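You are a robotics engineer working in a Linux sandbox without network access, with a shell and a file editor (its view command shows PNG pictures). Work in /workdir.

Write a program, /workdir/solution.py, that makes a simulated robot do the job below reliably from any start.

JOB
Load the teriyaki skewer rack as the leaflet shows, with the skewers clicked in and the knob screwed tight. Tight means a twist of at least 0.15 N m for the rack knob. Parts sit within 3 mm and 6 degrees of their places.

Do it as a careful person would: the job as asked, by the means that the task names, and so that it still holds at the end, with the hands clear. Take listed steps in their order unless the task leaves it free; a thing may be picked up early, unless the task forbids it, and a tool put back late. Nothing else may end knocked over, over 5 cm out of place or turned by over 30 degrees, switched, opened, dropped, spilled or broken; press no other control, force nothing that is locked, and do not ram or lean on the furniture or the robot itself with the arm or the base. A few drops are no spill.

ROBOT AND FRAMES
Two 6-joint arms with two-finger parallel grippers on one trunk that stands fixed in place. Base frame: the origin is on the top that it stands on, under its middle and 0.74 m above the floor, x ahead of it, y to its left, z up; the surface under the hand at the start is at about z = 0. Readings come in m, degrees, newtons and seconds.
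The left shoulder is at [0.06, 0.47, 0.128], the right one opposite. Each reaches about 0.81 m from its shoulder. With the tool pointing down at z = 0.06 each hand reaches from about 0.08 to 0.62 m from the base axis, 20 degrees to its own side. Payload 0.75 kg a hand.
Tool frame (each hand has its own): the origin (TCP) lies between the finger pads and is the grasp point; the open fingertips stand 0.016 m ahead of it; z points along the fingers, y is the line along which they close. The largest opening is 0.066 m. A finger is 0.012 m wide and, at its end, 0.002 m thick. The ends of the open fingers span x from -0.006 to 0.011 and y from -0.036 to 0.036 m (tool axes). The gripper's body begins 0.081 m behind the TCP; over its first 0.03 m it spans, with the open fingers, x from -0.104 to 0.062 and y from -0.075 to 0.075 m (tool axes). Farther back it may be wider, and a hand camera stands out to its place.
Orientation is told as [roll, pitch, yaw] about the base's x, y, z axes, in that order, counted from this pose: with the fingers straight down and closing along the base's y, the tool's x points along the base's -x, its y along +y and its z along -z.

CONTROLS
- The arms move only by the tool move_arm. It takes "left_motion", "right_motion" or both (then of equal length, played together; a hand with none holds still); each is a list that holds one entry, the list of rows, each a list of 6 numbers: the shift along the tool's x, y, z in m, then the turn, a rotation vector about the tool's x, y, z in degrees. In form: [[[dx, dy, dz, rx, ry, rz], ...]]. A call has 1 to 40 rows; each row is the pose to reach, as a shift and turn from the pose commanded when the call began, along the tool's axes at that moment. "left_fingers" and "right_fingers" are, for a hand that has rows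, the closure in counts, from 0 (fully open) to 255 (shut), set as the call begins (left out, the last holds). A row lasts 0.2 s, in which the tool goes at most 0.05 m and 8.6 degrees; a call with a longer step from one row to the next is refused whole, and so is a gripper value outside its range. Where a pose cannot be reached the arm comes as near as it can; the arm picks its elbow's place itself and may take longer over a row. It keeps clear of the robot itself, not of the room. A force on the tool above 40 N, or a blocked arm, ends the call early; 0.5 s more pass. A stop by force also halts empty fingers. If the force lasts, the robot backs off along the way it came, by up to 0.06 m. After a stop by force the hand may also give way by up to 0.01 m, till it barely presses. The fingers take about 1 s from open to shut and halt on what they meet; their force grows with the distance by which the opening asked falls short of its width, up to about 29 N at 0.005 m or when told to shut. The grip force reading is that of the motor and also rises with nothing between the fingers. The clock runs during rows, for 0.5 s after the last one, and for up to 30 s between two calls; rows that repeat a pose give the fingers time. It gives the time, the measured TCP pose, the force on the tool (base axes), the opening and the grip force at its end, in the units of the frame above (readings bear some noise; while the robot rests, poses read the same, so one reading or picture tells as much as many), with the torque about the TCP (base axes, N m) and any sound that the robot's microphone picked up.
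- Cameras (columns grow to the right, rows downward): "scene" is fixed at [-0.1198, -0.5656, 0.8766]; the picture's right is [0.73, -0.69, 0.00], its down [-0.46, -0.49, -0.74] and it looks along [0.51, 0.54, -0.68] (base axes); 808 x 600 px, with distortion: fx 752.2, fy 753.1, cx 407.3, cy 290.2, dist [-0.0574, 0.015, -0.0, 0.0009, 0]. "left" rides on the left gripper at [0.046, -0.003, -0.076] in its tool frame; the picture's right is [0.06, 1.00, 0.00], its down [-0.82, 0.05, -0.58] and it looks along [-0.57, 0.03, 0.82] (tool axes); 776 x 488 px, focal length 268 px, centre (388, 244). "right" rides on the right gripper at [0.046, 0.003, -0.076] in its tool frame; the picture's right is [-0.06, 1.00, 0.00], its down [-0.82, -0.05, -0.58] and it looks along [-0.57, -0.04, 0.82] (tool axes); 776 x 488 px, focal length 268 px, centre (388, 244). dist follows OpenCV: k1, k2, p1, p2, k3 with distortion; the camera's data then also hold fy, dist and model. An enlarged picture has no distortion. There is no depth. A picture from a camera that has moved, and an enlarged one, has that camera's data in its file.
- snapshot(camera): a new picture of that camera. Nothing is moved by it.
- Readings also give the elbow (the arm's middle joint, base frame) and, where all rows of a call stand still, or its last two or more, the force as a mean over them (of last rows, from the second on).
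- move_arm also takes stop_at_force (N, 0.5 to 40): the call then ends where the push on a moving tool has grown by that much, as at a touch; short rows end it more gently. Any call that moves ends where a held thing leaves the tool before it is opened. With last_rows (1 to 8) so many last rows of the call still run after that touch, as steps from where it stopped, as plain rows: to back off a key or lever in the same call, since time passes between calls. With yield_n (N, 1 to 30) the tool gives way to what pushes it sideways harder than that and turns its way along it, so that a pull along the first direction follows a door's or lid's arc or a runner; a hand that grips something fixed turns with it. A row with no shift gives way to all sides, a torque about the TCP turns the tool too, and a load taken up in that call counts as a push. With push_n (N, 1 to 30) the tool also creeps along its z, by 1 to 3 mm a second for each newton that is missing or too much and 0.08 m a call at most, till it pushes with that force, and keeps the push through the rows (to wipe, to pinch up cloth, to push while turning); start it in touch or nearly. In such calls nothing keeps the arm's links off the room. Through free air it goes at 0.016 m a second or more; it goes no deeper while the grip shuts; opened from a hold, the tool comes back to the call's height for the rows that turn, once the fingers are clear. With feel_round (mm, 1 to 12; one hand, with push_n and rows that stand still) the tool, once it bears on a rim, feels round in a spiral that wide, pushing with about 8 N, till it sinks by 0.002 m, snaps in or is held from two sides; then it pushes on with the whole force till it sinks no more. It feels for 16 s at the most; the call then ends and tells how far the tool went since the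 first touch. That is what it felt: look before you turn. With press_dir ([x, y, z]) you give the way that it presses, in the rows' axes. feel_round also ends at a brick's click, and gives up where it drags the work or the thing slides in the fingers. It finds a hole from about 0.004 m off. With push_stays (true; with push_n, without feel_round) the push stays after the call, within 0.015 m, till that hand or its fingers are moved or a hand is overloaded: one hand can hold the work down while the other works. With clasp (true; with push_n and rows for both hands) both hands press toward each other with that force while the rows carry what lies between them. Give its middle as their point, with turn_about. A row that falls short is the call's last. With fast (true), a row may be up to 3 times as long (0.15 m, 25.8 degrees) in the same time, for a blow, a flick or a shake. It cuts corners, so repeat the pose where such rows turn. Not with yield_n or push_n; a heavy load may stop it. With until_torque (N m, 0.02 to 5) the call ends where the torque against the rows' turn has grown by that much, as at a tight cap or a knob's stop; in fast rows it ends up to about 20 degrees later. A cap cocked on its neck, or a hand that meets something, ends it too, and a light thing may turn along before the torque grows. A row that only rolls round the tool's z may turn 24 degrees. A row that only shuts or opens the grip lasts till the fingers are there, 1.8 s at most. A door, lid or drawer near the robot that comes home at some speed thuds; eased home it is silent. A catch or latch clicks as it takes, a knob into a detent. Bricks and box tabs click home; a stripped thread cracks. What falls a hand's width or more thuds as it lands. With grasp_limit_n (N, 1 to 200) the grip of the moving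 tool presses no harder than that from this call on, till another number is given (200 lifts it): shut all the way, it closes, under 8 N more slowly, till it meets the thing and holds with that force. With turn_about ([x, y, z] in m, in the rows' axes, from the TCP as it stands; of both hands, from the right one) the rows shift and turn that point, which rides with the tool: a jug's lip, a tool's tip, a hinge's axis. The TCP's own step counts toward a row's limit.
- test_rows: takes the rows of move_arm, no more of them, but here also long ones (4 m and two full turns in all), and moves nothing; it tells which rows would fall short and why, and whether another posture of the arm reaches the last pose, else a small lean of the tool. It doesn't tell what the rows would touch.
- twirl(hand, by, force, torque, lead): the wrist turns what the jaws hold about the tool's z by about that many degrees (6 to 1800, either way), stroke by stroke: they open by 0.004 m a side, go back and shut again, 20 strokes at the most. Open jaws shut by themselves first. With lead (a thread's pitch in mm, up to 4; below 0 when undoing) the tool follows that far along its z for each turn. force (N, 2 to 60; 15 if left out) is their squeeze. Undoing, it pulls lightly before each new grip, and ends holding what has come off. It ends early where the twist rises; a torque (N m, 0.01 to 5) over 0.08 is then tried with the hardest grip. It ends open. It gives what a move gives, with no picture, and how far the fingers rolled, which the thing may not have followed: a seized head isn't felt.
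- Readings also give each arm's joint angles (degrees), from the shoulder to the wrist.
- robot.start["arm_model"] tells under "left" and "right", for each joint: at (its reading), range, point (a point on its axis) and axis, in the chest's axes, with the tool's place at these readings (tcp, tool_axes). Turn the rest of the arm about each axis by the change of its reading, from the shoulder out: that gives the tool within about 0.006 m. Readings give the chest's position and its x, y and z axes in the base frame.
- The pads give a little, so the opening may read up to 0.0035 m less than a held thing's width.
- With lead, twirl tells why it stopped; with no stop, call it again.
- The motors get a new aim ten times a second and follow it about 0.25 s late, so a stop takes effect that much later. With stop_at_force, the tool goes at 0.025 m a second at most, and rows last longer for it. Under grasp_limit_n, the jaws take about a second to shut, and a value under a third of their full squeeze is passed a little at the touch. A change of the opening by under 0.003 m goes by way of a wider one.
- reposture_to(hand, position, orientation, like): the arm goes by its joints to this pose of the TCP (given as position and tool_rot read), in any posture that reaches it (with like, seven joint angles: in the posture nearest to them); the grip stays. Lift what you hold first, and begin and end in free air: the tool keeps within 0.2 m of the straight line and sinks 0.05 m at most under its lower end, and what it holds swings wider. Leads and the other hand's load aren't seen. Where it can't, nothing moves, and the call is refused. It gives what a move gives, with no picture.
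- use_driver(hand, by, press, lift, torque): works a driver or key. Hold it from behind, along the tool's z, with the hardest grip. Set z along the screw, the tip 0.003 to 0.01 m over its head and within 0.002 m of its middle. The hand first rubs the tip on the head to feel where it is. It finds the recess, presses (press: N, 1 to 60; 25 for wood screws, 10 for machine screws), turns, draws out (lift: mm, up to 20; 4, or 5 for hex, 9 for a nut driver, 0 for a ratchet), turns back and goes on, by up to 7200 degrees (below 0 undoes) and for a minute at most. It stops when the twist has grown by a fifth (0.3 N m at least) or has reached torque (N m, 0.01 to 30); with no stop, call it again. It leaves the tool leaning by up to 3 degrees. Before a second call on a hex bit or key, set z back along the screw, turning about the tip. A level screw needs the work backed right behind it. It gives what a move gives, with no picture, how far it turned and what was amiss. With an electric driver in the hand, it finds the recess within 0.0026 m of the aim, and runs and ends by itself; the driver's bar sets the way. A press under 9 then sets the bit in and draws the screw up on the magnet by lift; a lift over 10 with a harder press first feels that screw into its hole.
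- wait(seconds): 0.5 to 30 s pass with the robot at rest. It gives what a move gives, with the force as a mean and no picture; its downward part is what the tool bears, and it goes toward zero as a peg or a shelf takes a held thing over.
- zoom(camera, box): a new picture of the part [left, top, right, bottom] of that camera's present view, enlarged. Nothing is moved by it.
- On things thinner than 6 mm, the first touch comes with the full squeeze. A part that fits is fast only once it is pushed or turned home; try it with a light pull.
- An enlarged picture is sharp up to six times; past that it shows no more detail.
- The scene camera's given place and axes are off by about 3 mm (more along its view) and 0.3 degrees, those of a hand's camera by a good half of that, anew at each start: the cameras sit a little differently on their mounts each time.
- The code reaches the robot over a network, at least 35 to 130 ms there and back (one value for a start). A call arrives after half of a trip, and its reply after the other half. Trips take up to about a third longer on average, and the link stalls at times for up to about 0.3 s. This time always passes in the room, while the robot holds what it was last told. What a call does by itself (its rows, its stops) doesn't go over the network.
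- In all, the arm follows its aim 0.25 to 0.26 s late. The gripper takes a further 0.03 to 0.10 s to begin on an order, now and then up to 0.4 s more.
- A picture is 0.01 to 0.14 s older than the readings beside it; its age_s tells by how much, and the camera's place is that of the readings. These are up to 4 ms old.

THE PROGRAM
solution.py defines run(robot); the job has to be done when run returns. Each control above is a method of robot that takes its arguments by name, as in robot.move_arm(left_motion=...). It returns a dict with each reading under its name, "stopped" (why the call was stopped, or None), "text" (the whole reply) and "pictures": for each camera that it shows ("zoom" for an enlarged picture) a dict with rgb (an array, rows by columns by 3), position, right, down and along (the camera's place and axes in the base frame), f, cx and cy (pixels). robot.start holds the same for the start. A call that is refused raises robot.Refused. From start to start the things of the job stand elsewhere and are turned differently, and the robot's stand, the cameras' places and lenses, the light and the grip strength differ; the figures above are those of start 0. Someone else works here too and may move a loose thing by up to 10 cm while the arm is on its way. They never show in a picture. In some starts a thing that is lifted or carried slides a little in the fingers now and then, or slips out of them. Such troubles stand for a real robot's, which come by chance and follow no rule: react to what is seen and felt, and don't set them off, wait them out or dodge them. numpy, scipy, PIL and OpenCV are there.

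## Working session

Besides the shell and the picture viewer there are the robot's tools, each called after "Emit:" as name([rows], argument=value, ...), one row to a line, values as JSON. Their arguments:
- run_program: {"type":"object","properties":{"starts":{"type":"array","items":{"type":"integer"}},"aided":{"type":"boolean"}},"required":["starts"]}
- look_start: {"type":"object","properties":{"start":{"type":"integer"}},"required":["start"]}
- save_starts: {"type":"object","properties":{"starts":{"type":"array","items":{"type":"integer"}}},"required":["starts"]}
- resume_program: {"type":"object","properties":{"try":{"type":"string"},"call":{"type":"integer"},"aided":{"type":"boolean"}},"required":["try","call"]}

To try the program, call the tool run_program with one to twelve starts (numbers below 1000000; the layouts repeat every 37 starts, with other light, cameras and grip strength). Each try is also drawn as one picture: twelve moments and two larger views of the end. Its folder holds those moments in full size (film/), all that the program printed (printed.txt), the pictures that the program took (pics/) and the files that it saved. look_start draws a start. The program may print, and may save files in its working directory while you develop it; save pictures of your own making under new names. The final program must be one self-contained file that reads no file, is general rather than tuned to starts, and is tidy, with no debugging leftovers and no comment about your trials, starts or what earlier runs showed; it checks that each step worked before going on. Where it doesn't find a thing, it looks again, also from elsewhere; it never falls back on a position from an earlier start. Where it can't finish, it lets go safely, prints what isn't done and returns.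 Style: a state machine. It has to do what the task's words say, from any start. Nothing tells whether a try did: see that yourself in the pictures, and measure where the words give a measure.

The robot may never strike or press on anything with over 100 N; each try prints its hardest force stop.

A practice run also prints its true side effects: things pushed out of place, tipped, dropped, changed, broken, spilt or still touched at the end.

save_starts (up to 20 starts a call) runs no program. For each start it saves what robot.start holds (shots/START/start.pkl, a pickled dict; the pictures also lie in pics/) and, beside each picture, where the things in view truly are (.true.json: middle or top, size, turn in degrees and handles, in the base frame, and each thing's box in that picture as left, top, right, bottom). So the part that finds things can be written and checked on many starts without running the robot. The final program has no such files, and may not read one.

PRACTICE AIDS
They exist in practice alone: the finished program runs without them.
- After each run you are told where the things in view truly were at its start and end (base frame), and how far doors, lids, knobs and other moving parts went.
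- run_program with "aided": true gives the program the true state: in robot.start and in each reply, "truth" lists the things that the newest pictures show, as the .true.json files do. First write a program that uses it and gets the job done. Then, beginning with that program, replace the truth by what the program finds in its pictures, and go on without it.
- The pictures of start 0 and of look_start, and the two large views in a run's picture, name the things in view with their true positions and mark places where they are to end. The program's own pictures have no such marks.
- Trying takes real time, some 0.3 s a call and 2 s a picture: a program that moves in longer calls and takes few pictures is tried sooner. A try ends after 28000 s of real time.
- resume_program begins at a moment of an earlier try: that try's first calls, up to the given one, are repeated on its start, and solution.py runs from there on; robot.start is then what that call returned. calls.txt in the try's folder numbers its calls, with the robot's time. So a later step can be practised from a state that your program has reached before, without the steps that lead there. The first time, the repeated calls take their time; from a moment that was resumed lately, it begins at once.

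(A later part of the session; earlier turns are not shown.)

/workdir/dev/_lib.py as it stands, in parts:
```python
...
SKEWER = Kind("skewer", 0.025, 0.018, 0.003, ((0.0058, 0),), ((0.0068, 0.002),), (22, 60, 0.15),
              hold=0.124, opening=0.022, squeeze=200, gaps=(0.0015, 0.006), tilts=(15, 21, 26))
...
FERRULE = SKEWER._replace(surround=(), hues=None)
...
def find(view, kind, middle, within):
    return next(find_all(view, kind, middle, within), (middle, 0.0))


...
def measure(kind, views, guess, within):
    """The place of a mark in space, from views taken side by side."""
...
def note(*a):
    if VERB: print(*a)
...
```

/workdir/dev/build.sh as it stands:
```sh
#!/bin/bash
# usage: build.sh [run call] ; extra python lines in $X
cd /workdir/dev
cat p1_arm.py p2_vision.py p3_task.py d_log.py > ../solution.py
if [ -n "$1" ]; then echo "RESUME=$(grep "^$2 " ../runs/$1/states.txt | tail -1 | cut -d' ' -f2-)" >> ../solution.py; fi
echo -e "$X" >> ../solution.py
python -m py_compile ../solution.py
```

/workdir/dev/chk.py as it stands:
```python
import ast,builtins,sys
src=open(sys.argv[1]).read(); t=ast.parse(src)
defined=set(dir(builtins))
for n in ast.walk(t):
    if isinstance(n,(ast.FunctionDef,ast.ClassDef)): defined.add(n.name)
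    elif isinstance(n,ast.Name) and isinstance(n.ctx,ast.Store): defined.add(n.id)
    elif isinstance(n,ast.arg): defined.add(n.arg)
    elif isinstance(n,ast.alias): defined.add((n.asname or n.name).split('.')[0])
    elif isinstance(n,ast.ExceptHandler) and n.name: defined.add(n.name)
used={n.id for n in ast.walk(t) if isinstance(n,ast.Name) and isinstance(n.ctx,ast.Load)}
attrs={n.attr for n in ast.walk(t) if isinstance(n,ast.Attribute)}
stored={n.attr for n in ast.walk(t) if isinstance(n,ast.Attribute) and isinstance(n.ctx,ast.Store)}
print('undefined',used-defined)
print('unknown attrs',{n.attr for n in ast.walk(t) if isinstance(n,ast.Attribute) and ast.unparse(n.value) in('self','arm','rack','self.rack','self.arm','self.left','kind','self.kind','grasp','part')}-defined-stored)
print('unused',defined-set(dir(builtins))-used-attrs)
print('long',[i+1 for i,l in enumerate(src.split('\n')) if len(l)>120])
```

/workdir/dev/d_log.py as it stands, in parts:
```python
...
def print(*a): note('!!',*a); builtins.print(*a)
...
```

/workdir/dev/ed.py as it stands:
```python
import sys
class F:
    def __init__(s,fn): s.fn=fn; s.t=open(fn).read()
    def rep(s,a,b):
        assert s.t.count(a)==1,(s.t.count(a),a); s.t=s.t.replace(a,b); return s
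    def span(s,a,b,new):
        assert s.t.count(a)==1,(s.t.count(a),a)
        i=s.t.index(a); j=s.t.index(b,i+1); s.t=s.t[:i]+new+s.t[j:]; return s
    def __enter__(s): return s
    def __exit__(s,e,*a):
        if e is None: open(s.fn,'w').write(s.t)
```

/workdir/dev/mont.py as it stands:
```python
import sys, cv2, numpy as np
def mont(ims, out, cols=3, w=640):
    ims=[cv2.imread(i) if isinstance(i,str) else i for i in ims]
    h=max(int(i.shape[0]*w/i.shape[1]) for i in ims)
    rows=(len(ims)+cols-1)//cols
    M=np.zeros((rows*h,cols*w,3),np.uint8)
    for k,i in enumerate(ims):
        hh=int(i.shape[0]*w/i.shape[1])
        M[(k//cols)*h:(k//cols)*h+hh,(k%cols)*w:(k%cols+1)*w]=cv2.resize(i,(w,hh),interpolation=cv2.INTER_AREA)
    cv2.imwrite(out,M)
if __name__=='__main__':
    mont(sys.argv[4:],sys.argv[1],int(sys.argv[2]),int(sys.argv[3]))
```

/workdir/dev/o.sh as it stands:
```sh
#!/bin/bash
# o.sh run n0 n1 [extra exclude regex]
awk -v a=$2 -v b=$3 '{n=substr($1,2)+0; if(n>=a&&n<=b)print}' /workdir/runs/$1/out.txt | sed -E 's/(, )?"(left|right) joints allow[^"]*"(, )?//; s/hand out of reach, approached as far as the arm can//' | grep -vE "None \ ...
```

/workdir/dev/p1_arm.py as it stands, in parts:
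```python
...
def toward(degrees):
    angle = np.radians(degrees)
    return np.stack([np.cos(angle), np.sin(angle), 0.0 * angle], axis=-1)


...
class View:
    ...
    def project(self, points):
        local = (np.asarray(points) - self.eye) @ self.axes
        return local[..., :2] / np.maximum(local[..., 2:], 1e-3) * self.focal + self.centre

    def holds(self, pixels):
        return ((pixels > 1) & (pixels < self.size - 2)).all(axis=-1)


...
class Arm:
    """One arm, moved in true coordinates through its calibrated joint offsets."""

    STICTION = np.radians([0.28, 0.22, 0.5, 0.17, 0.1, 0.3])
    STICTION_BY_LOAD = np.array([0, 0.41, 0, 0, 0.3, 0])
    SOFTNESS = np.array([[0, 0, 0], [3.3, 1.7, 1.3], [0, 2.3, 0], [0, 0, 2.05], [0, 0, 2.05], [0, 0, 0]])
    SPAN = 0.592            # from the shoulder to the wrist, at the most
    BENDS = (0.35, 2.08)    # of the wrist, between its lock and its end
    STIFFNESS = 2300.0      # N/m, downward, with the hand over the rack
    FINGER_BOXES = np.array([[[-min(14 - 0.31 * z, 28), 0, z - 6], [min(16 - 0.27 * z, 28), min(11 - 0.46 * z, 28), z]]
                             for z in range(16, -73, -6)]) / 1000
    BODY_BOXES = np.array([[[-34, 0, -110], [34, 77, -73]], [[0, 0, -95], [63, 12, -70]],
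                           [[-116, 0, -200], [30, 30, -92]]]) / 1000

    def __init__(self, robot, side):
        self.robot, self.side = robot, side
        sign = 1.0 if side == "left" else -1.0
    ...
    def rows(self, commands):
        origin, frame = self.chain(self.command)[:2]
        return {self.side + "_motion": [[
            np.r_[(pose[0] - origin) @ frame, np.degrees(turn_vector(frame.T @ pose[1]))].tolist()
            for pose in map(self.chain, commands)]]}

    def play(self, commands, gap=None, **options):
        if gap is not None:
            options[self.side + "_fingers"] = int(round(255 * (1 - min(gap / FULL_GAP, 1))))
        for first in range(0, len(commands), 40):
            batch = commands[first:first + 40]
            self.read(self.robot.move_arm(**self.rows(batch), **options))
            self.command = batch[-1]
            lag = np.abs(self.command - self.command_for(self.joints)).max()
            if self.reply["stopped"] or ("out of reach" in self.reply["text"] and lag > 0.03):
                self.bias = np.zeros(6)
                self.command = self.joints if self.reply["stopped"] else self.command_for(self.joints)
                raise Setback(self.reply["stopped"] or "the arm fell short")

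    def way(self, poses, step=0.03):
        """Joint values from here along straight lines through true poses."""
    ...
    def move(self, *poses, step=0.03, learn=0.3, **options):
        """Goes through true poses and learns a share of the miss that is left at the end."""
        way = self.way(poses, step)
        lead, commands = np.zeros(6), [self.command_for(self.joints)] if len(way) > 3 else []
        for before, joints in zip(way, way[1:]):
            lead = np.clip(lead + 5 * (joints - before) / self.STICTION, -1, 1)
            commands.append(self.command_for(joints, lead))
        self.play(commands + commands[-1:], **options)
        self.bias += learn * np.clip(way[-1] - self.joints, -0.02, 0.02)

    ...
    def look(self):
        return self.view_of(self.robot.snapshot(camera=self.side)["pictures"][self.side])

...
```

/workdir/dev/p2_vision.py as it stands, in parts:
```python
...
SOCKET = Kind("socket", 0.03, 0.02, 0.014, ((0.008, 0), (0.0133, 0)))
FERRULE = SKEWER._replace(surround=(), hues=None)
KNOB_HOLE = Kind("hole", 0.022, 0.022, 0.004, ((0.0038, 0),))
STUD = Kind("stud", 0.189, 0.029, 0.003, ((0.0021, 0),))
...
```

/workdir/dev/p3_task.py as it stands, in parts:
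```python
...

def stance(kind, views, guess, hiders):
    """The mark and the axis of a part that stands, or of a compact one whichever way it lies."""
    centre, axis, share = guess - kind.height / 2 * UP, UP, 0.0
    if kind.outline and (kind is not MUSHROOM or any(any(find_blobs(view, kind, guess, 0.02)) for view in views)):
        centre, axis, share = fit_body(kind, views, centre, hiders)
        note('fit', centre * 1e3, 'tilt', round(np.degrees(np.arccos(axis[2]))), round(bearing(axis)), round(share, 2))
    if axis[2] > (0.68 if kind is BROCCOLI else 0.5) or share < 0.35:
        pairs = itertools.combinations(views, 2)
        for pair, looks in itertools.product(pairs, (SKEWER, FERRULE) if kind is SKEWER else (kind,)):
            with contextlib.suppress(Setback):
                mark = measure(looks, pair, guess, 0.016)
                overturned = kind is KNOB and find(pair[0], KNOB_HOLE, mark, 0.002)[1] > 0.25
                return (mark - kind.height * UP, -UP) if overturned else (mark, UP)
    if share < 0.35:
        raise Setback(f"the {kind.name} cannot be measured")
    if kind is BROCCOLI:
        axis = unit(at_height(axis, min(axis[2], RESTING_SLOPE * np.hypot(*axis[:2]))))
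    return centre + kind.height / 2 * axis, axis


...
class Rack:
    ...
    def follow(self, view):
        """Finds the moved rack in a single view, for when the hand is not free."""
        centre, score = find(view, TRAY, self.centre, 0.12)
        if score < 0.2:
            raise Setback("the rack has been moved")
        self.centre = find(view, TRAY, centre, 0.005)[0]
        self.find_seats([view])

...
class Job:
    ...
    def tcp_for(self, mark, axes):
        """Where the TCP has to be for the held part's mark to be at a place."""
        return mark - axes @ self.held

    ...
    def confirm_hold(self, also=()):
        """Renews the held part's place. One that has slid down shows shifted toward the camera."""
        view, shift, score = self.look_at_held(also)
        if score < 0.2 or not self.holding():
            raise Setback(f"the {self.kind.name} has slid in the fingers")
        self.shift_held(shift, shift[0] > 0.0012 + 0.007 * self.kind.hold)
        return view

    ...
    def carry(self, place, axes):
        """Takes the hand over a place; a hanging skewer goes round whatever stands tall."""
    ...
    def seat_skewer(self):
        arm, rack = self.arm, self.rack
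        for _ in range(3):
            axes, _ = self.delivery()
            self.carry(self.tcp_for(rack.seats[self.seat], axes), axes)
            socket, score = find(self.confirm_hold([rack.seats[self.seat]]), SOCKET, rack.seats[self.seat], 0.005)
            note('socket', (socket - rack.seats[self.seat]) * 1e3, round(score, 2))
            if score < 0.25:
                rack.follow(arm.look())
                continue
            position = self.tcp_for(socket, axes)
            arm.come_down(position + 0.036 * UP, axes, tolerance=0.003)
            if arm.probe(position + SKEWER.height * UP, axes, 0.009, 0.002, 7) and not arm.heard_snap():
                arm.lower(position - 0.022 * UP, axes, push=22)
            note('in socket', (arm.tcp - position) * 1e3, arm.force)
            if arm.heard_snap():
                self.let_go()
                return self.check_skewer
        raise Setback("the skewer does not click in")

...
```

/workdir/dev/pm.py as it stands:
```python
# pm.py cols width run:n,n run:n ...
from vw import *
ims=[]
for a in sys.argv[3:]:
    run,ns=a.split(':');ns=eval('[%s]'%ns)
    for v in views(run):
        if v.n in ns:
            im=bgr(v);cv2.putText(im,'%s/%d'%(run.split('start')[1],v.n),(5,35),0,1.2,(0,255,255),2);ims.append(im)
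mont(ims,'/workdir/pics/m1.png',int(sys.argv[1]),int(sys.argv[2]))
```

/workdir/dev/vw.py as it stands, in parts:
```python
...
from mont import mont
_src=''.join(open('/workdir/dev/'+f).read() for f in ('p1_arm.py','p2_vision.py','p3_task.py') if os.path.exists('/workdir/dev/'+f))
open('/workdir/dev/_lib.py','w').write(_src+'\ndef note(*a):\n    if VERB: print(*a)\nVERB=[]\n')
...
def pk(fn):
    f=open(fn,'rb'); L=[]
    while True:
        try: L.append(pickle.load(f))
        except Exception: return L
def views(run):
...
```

View /workdir/pics/m1.png

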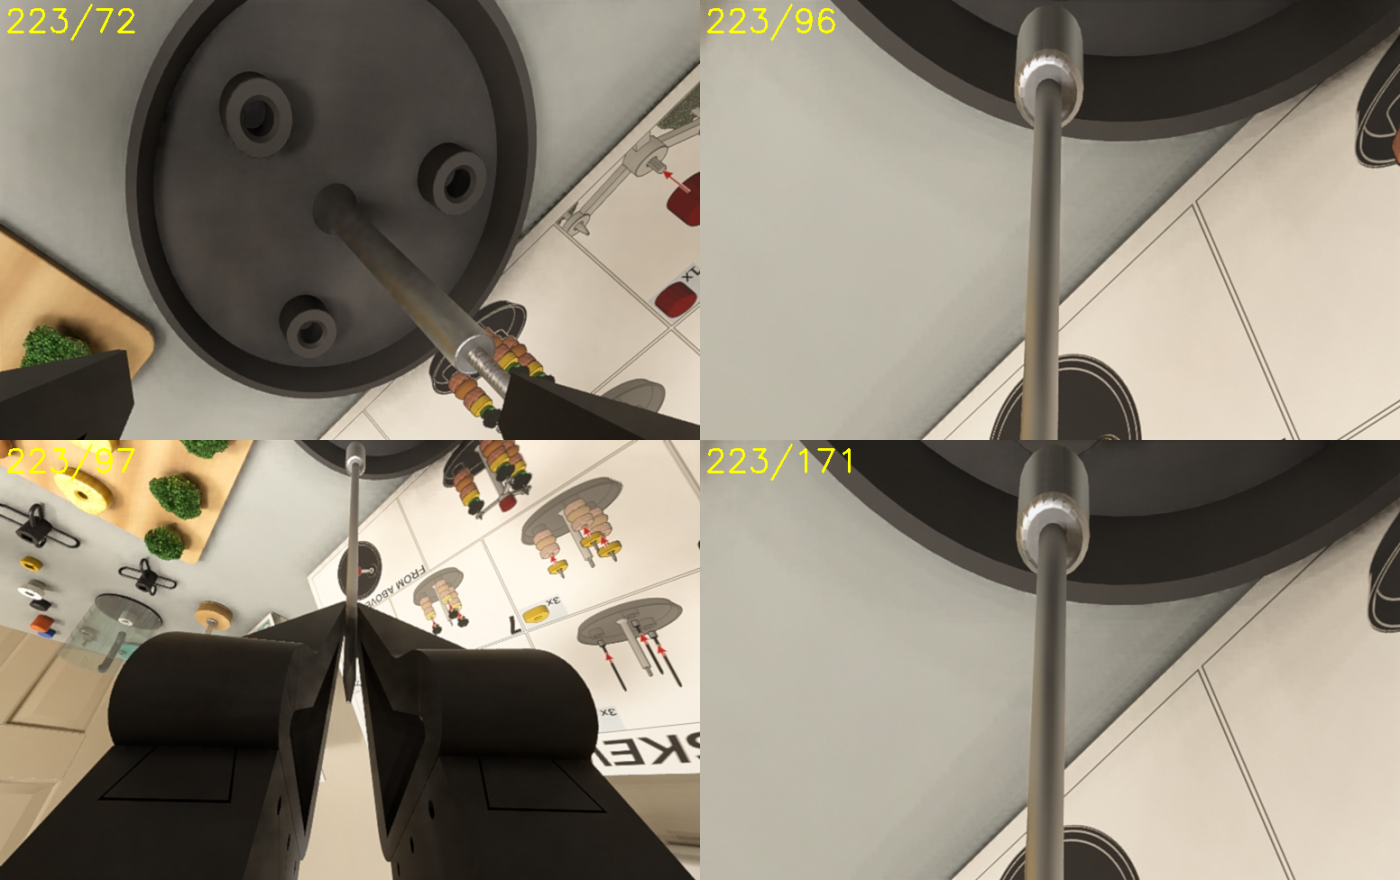

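```bash
cd /workdir/dev; H=30 ./o.sh 034_start223 280 372 "truth|lags|rack|recover"; cat > t41.py <<'E'
from vw import *
L=pk('/workdir/runs/034_start227/log.pkl')
for n,name,kw,d,dt in L[1777:1790]:
    if name=='move_arm':
        print(n,len(kw['left_motion'][0]),np.round(kw['left_motion'][0][0],3),d['left_joint angles'],d['text'][-200:].split('\n')[-1][:150])
S=eval(open('/workdir/runs/034_start227/states.txt').readlines()[-1].split(' ',1)[1]);print(np.degrees(S['arms']['left']['bias']),np.degrees(S['arms']['left']['command']))
E
python t41.py
```

```text
[282] seen kn(249,67) sk(200,154)
[292] ===== 20 skewer 0 setbacks 8 clock 432.0 real 557
[294] grasp left [430.93 324.28 25. ] 26 0
[296] seen 
[296] !! approach: the skewer is not where it was
[306] -- search
[308] seen 
[310] seen 
[312] seen sp(557,405)
[314] seen ch(256,404) ch(238,566) ch*(246,335)
[316] seen ch(164,272) ch(235,261) ch(185,414) ch(256,403) ch(245,332) ch(175,343)
[318] seen kn(253,75)
[320] seen kn(249,67) sk(285,187)
[320] ===== 20 skewer 0 setbacks 9 clock 506.7 real 673
[322] grasp left [285.11 186.81 18. ] 26 0
[324] seen sk(277,179)
[329] measure skewer [276.5 179.16 0.32] [0.32 0.34] 0.14
[329] measure skewer [276.58 179.11 0.09] [0.39 0.41] 0.13
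[329] !! approach: the skewer cannot be measured
[339] ===== 20 skewer 0 setbacks 10 clock 536.8 real 703
[341] grasp left [276.59 179.18 18. ] 26 50
[343] seen sk(276,179)
[348] measure skewer [276.39 179.52 0.7 ] [0.3 0.33] 0.04
[348] measure skewer [276.27 179.52 0.89] [0.39 0.38] 0.02
[348] !! approach: the skewer cannot be measured
[358] ===== 20 skewer 0 setbacks 11 clock 565.4 real 733
[360] grasp left [276.44 179.33 18. ] 26 -50
[362] seen sk(277,179)
[367] measure skewer [276.39 178.81 -1.82] [0.29 0.31] 1.18
[367] measure skewer [278.06 180.51 12.66] [0.33 0.34] 4.57
1777 1 [-0.   -0.   -0.    1.13  0.2   1.38] [89.3, 2.0, 0.0, 144.7, -93.0, 23.0, 122.6] chest axes: [[1.0, 0.0, 0.0], [0.0, 1.0, 0.0], [0.0, 0.0, 1.0]]
1779 7 [ 0.01 -0.   -0.    0.41  1.2   1.23] [89.1, -6.1, 0.0, 142.2, -68.4, 24.3, 94.3] chest axes: [[1.0, 0.0, 0.0], [0.0, 1.0, 0.0], [0.0, 0.0, 1.0]]
1780 13 [ 0.01  0.    0.   -0.74  1.16  1.79] [83.5, -17.1, 0.0, 111.4, -20.4, 61.5, 38.2] chest axes: [[1.0, 0.0, 0.0], [0.0, 1.0, 0.0], [0.0, 0.0, 1.0]]
1781 9 [-0.01  0.01  0.01 -5.41 -1.85 -1.73] [66.3, 1.9, 0.0, 82.3, 2.2, 97.9, -3.6] chest axes: [[1.0, 0.0, 0.0], [0.0, 1.0, 0.0], [0.0, 0.0, 1.0]]
1785 3 [-0.   -0.01  0.   -6.35  0.29 -3.31] [74.9, 2.1, 0.0, 82.0, -3.7, 97.4, 3.5] chest axes: [[1.0, 0.0, 0.0], [0.0, 1.0, 0.0], [0.0, 0.0, 1.0]]
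[ 1.55  3.1   1.58  7.2  -1.42 -6.14] [-64.84   2.06  84.69  -1.83  94.86   3.91]
```

```bash
cd /workdir/dev; H=12 W=250 ./o.sh 034_start227 1735 1776 "truth|lags"; cat > t41.py <<'E'
from vw import *
L=pk('/workdir/runs/034_start227/log.pkl')
for n,name,kw,d,dt in L[1742:1766]:
    if name=='move_arm':
        print(n,len(kw['left_motion'][0]),d['left_joint angles'],d['left_wrist_force'],[l[:100] for l in d['text'].split('\n') if 'reach' in l])
B=np.degrees([eval(l.split(' ',1)[1])['arms']['left']['bias'] for r in glob.glob('/workdir/runs/03[34]*') for l in open(r+'/states.txt')])
print(np.percentile(abs(B),(50,90,99,100),axis=0))
print([ (j['range']) for j in L[0][3]['arm_model']['left']['joints']] if 'joints' in L[0][3]['arm_model']['left'] else L[0][3]['arm_model']['left'])
E
python t41.py; python pm.py 3 500 034_start223:198,282,320,324,329,296
```

```text
[1746] gripped [-0.25 0.71 0.13] 0.0428 [-77.72 42.08 68.72 -2.68 97.48 2.72]
[1747] -- put_down
[1748] put [150. 130. 0.] 25 1
[1776] set down [-1.82 -1.13 -5.57] [ -89.16 2.23 144.59 95.29 24.07 -126.02]
1742 2 [77.7, 42.1, 0.0, 68.7, 2.7, 97.6, -2.8] [-1.6, 8.9, 0.2] []
1744 1 [77.7, 42.2, 0.0, 68.7, 2.6, 97.5, -2.8] [-0.7, 1.5, -0.1] []
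1747 13 [77.6, 38.4, 0.0, 63.8, 2.9, 106.2, -2.8] [-0.1, -0.1, -2.6] []
1749 15 [69.7, 16.6, 0.0, 70.5, 14.6, 118.0, 20.7] [3.0, -6.8, 2.6] []
1750 22 [89.7, -12.3, 0.0, 141.1, -55.6, 27.2, 82.7] [-1.1, 0.1, 0.6] []
1751 5 [89.5, -7.2, 0.0, 143.4, -66.8, 24.2, 95.6] [0.1, -0.4, 3.0] []
1752 3 [89.5, -5.2, 0.0, 143.2, -70.8, 24.5, 100.1] [-0.8, 3.8, 1.5] []
1753 2 [89.3, -4.2, 0.0, 143.9, -73.9, 24.3, 103.2] [-1.1, -1.0, 3.0] []
1754 3 [89.3, -5.5, 0.0, 142.7, -69.8, 25.2, 98.7] [0.3, 0.8, -2.5] []
1755 2 [89.5, -4.0, 0.0, 143.5, -73.0, 24.6, 102.8] [1.5, -1.2, 1.6] []
1756 2 [89.5, -2.9, 0.0, 143.5, -76.3, 24.6, 105.5] [-1.0, 3.0, 1.9] []
1757 3 [89.4, -4.6, 0.0, 142.3, -71.3, 25.8, 100.7] [0.2, -0.1, -2.3] []
1758 2 [89.3, -3.7, 0.0, 143.3, -75.0, 24.4, 104.5] [-0.9, -1.5, 1.3] []
1759 2 [89.2, -2.9, 0.0, 143.4, -77.0, 24.8, 106.6] [1.0, 1.4, 1.2] []
1760 3 [89.4, -4.6, 0.0, 142.4, -73.2, 25.8, 101.8] [1.4, 0.0, -3.0] []
1761 2 [89.3, -3.7, 0.0, 143.5, -76.6, 24.4, 106.2] [-0.5, 1.7, 0.9] []
1762 2 [89.3, -2.7, 0.0, 143.2, -79.6, 24.8, 109.1] [0.8, 4.0, 1.9] []
1763 2 [89.4, -2.3, 0.0, 143.9, -82.4, 24.1, 111.9] [-0.2, -0.8, 2.3] []
1764 2 [89.4, -1.6, 0.0, 143.7, -83.3, 24.6, 113.1] [0.0, 3.1, 1.5] []
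1765 2 [89.4, -1.6, 0.0, 144.0, -83.8, 24.3, 113.7] [0.0, -1.4, 0.1] []
[[0.08 0.13 0.27 0.09 0.22 0.1 ]
 [0.36 0.44 0.75 0.35 0.51 0.25]
 [1.21 1.63 3.37 0.87 3.29 0.74]
 [1.82 3.1  3.93 7.2  3.77 6.14]]
{'at': [26.66, -17.64, 0.0, 97.18, -0.03, 101.54, 26.58], 'range': [[-175.0, 175.0], [-104.0, 70.0], [0.0, 0.0], [2.0, 178.0], [-175.0, 175.0], [-105.0, 126.0], [-175.0, 175.0]], 'point': [[0.06, 0.47, -0.048], [0.06, 0.47, 0.0], [0.06, 0.47, 0.0], [0.0295, 0.4853, 0.304], [0.2053, 0.3971, 0.3403], [0.2931, 0.3529, 0.3584], [0.2914, 0.3539, 0.2537]], 'axis': [[0.0, 0.0, -1.0], [0.4487, 0.8937, 0.0], [0.0, 0.0, 0.0], [0.4487, 0.8937, 0.0], [-0.8788, 0.4413, -0.1815], [0.4487, 0.8937, 0.0004], [0.0167, -0.0089, 0.9998]], 'slides': [False, False, False, False, False, False, False], 'tcp': [0.2899, 0.3547, 0.1587], 'tool_axes': [[-0.9999, 0.0005, 0.0159], [0.0006, 1.0, 0.0089], [-0.0159, 0.0089, -0.9998]]}
```

View /workdir/pics/m1.png

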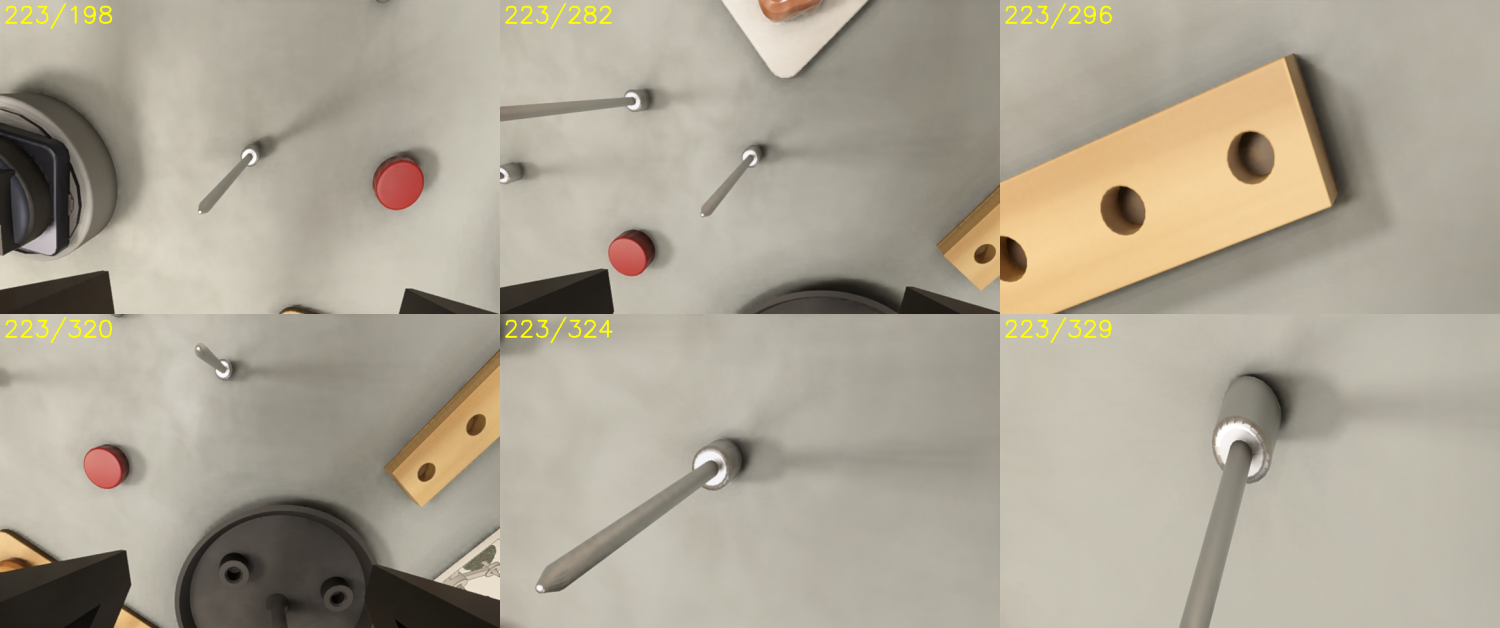

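```bash
cd /workdir/dev; cat > t41.py <<'E'
from vw import *
import _lib
V={v.n:v for v in views('034_start223')}
ST=SKEWER._replace(surround=((0.006,0.018),),hues=None)
for n in (83,157,329,348,367):
    vs=[V[n-2],V[n]];g=vs[0].args[0]
    print(n,[round(sum(find(v,k._replace(hues=None),g,.016)[1] for v in vs),2) for k in (SKEWER,ST,FERRULE)])
    for k in (SKEWER,ST):
        try: print('  ',measure(k,vs,g,.016)*1e3)
        except Setback as e: print('  ',e)
E
python t41.py; grep -B12 "held thing left\|have missed" ../runs/034_start226/out.txt ../runs/034_start229/out.txt | cut -d/ -f3- | cut -c1-170 | grep -v "None \[" | head -32
```

```text
83 [0.88, 0.37, 0.78]
   [435.13 240.51  25.54]
   the skewer cannot be measured
157 [0.85, 0.36, 0.78]
   [432.81 282.6   25.57]
   the skewer cannot be measured
329 [0.62, 0.58, 0.72]
   the skewer cannot be measured
   [276.88 178.61  16.98]
348 [0.59, 0.58, 0.72]
   the skewer cannot be measured
   [275.88 179.04  19.63]
367 [0.59, 0.55, 0.73]
   the skewer cannot be measured
   [276.3  179.41  18.25]
034_start226/out.txt-[1496] fit [183.91 -14.24  16.75] tilt 57 -84 0.65
034_start226/out.txt-[1496] -- inspect
034_start226/out.txt-[1498]    truth broccoli crown [191. -10.  17.] tilt 65
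034_start226/out.txt-[1500]    truth broccoli crown [191. -10.  17.] tilt 65
034_start226/out.txt-[1502]    truth broccoli crown [191. -10.  17.] tilt 65
034_start226/out.txt-[1504]    truth broccoli crown [191. -10.  17.] tilt 65
034_start226/out.txt-[1504] fit [185.76 -14.15  15.7 ] tilt 57 -76 0.71
034_start226/out.txt-[1504] stance left [189.25 -28.61  24.93] [ 0.2  -0.83  0.53]
034_start226/out.txt-[1505] rescue [-76.44 -20.    -0.01  58.2 ] spin -1 0
034_start226/out.txt-[1527] lags 1.9/-1 1.0/-0 -0.0/-0 -2.3/1 -0.4/0 -0.8/-1 0.1/-0 -0.2/1 1.1/0 0.8/1 -0.4/1 1.0/-0
034_start226/out.txt-[1528]    truth broccoli crown [191. -10.  17.] [6.21 4.24 9.02] tilt 65 yaw -124
034_start226/out.txt-[1531] gripped [ 1.52 -2.97  9.07] 0.0373 [-75.62  52.55  45.23   3.18 101.85   4.03]
034_start226/out.txt:[1532]   >> move_arm stopped in row 5 (left hand): the held thing left the tool; the commanded pose is now the measured one ['stopped in row 5 (left 
034_start226/out.txt:[1532] !! inspect: stopped in row 5 (left hand): the held thing left the tool; the commanded pose is now the measured one
--
034_start229/out.txt-[313]    truth chicken chunk [186. 451.  20.] tilt 0
034_start229/out.txt-[315]    truth chicken chunk [186. 451.  20.] tilt 0
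034_start229/out.txt-[317]    truth chicken chunk [186. 451.  20.] tilt 0
034_start229/out.txt-[319]    truth chicken chunk [186. 451.  20.] tilt 0
034_start229/out.txt-[319] fit [191.41 455.85  20.84] tilt 5 35 0.78
034_start229/out.txt-[319] measure chicken [192.05 455.59  30.75] [0.68 0.64] 0.14
034_start229/out.txt-[319] measure chicken [192.02 455.53  30.95] [0.63 0.62] 0.16
034_start229/out.txt-[319] stance left [192.02 455.53  30.95] [0. 0. 1.]
034_start229/out.txt-[332] rescue [ -6.25 -10.    -0.     0.  ] spin 0 0
034_start229/out.txt-[346] lags 0.2/3 1.3/2 0.6/2 0.9/2 0.5/1 0.6/2 0.8/5 2.6/15
034_start229/out.txt-[347]    truth chicken chunk [205. 427.  20.] [-14.59 -26.78  18.37] tilt 1 yaw 6
034_start229/out.txt-[351] gripped [ 0.72  0.25 10.57] 0.0002 [ -5.95 -22.37 152.31  -2.05  61.89   1.4 ]
034_start229/out.txt:[351] !! inspect: the fingers have missed the chicken
```

```bash
cd /workdir/dev; cat > e21.py <<'E'
from ed import F
with F('p1_arm.py') as f:
    f.rep('''        for first in range(0, len(commands), 40):
''','''        leap = np.reshape(self.rows(commands[:1])[self.side + "_motion"], (2, 3))
        count = int((np.linalg.norm(leap, axis=1) / self.ROW_LIMITS).max()) + 2
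        commands = [*np.linspace(self.command, commands[0], count)[1:], *commands[1:]]
        for first in range(0, len(commands), 40):
''')
    f.rep('''    STIFFNESS = 2300.0''','''    ROW_LIMITS = (0.048, 8.3)
    STIFFNESS = 2300.0''')
    f.rep("self.bias += learn * np.clip(way[-1] - self.joints, -0.02, 0.02)","self.bias = np.clip(self.bias + learn * np.clip(way[-1] - self.joints, -0.02, 0.02), -0.05, 0.05)")
with F('p2_vision.py') as f:
    f.rep('''KNOB_HOLE = ''','''BARE_FERRULE = FERRULE._replace(surround=((0.006, SKEWER.height),))
KNOB_HOLE = ''')
with F('p3_task.py') as f:
    f.rep('''def stance(kind, views, guess, hiders):''','''def appearances(kind, view, guess):
    """How a standing part may look. A ferrule shows the rim of its hole, or its own foot, or neither."""
    if kind is not SKEWER:
        return [kind]
    sunk, bare = (find(view, looks._replace(hues=None), guess, 0.016)[1] for looks in (SKEWER, BARE_FERRULE))
    return [SKEWER if sunk > 1.4 * bare else BARE_FERRULE, FERRULE]


def stance(kind, views, guess, hiders):''')
    f.rep("itertools.product(pairs, (SKEWER, FERRULE) if kind is SKEWER else (kind,))","itertools.product(pairs, appearances(kind, views[0], guess))")
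    f.span('''            self.carry(self.tcp_for(rack.seats[self.seat], axes), axes)''','''            position = self.tcp_for(socket, axes)''','''            socket = rack.seats[self.seat]
            self.carry(self.tcp_for(socket, axes), axes)
            view = self.confirm_hold([socket])
            if view.holds(view.project(socket + 0.008 * toward(np.arange(0, 360, 45)))).all():
                socket, score = find(view, SOCKET, socket, 0.005)
                note('socket', (socket - rack.seats[self.seat]) * 1e3, round(score, 2))
                if score < 0.25:
                    rack.follow(arm.look())
                    continue
''')
E
python e21.py; cat > t41.py <<'E'
from vw import *
from multiprocessing import Pool
def f(r):
    o=[]
    for v in views(os.path.basename(r)):
        if v.by=='approach' and v.kind=='skewer':
            a,b=(find(v,l._replace(hues=None),v.args[0],.016)[1] for l in (SKEWER,BARE_FERRULE));o.append(a/b)
    return r[-3:],np.array(o)
for x in Pool(4).map(f,sorted(glob.glob('/workdir/runs/03[34]*'))): print(x[0],x[1].min().round(2),end='; ')
E
python t41.py; echo; for r in ../runs/034*; do echo $r $(grep -E "stud felt|hub " $r/out.txt | sed 's/  */ /g' | cut -d' ' -f2- | tr '\n' ' ') $(awk '/stud felt/{f=1} f&&/probe/{print $3,$4,$5,$6,$7}' $r/out.txt | tr '\n' ' ') $(grep twist $r/out.txt | tail -3 | cut -d' ' -f3,4| tr '\n' ' '); done | cut -c9-330
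```

```text
185 2.03; 186 1.86; 187 1.95; 188 1.9; 189 2.02; 190 1.91; 191 1.99; 192 1.88; 193 1.86; 194 2.04; 195 1.81; 196 1.73; 222 1.77; 223 0.97; 224 1.8; 225 1.69; 226 1.98; 227 1.8; 228 1.67; 229 1.68; 230 1.66; 231 1.87; 232 1.83; 233 1.77; 
034_start222 hub [-0.35 -0.63 -1.99] [ 0.3 0.34 12.5 ] stud felt [4.78 3.92 0.11] hub [-0.96 -0.15 0.11] [0. 0. 0.] 0 [-0.86 1.47 -5.99] [-0.5 2177 0.19 2181 0.22 2185 0.28
034_start223
034_start224 hub [-0.42 -0.81 -0.98] [ 0.33 0.73 12.5 ] stud felt [ 4.33 2.75 -0.94] hub [-1.84 0.55 -0.43] [0. 0. 0.] 0 [-0.57 -1.06 -0.19] [-1.1 1 [ 0.63 1.84 -6. 2177 0.2 2181 0.35 2185 0.35
034_start225 hub [ 0.66 0.84 -1.35] [-0.71 -0.82 12.5 ] stud felt [ 3.35 4.77 -0.54] hub [ 1.37 -0.57 -0.27] [0. 0. 0.] 0 [ 0.02 -0.64 -1.53] 1 [-0.77 -1.25 -6.03] [ 2185.0 0.18 2189.0 0.23 2193.0 0.25
034_start226 hub [ 1.25 -0.43 -1.42] [-0.86 0.53 12.5 ] stud felt [ 4.13 3.79 -3.07] hub [-0.08 -1.46 -0.43] [0. 0. 0.] 0 [-0.46 -0.54 -6.28] [ 2173.0 0.19 2177.0 0.25 2181.0 0.33
034_start227
034_start228 hub [ 0.93 0.29 -2.01] [-0.86 -0.57 12.5 ] stud felt [4.49 3.93 0.04] hub [ 1.51 -0.99 -0.24] [0. 0. 0.] 0 [-1.41 -0.25 -5.8 ] 2185.0 0.16 2189.0 0.23 2193.0 0.29
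034_start229 hub [-0.51 0.91 0.42] [ 0.1 -0.79 12.5 ] stud felt [ 4.81 4.15 -1.93] hub [ 0.6 1.5 -0.42] [0. 0. 0.] 0 [ 0.65 -0.97 -5.64] 2221.0 0.2 2225.0 0.28 2229.0 0.32
034_start230 hub [ 0.56 -0.63 -1.02] [-0.28 0.73 12.5 ] stud felt [ 3.99 4.21 -1.86] hub [ 0.18 -1.34 -0.11] [0. 0. 0.] 0 [-0.42 -0.26 -5.96] [ 2173.0 0.21 2177.0 0.22 2181.0 0.24
034_start231 hub [-0.4 0.91 0.06] [ 0.27 -0.65 12.5 ] stud felt [ 4.19 3.76 -0.03] hub [ 1.48 0.57 -1.43] [0. 0. 0.] 0 [-0.92 -0.18 -5.79] [-4.6 2185 0.19 2189 0.21 2193 0.32
034_start232 hub [ 1.03 0.09 -1.59] [-0.89 0.01 12.5 ] stud felt [ 4.71 4.22 -1.56] hub [ 1.36 -0.28 0.55] [0. 0. 0.] 0 [-1.05 -1.01 -6.02] [ 2229 0.21 2233 0.31 2237 0.37
034_start233 hub [ 0.6 -0.08 -7.07] [-0.74 0.49 12.5 ] stud felt [ 4.61 4.5 -2.74] hub [-0.09 -2.06 -1.52] [0. 0. 0.] 0 [-0.17 -0.22 -5.6 ] 2173 0.12 2177 0.26 2181 0.3
```

```bash
cd /workdir/dev; X="" ./build.sh; python chk.py ../solution.py | grep -v "long" | head; df -h /workdir | tail -1
```

```text
undefined set()
unknown attrs {'_replace'}
unused {'__init__', 'io', '__getattr__', 'run'}
/dev/vda        252G   11G   71G  13% /
```

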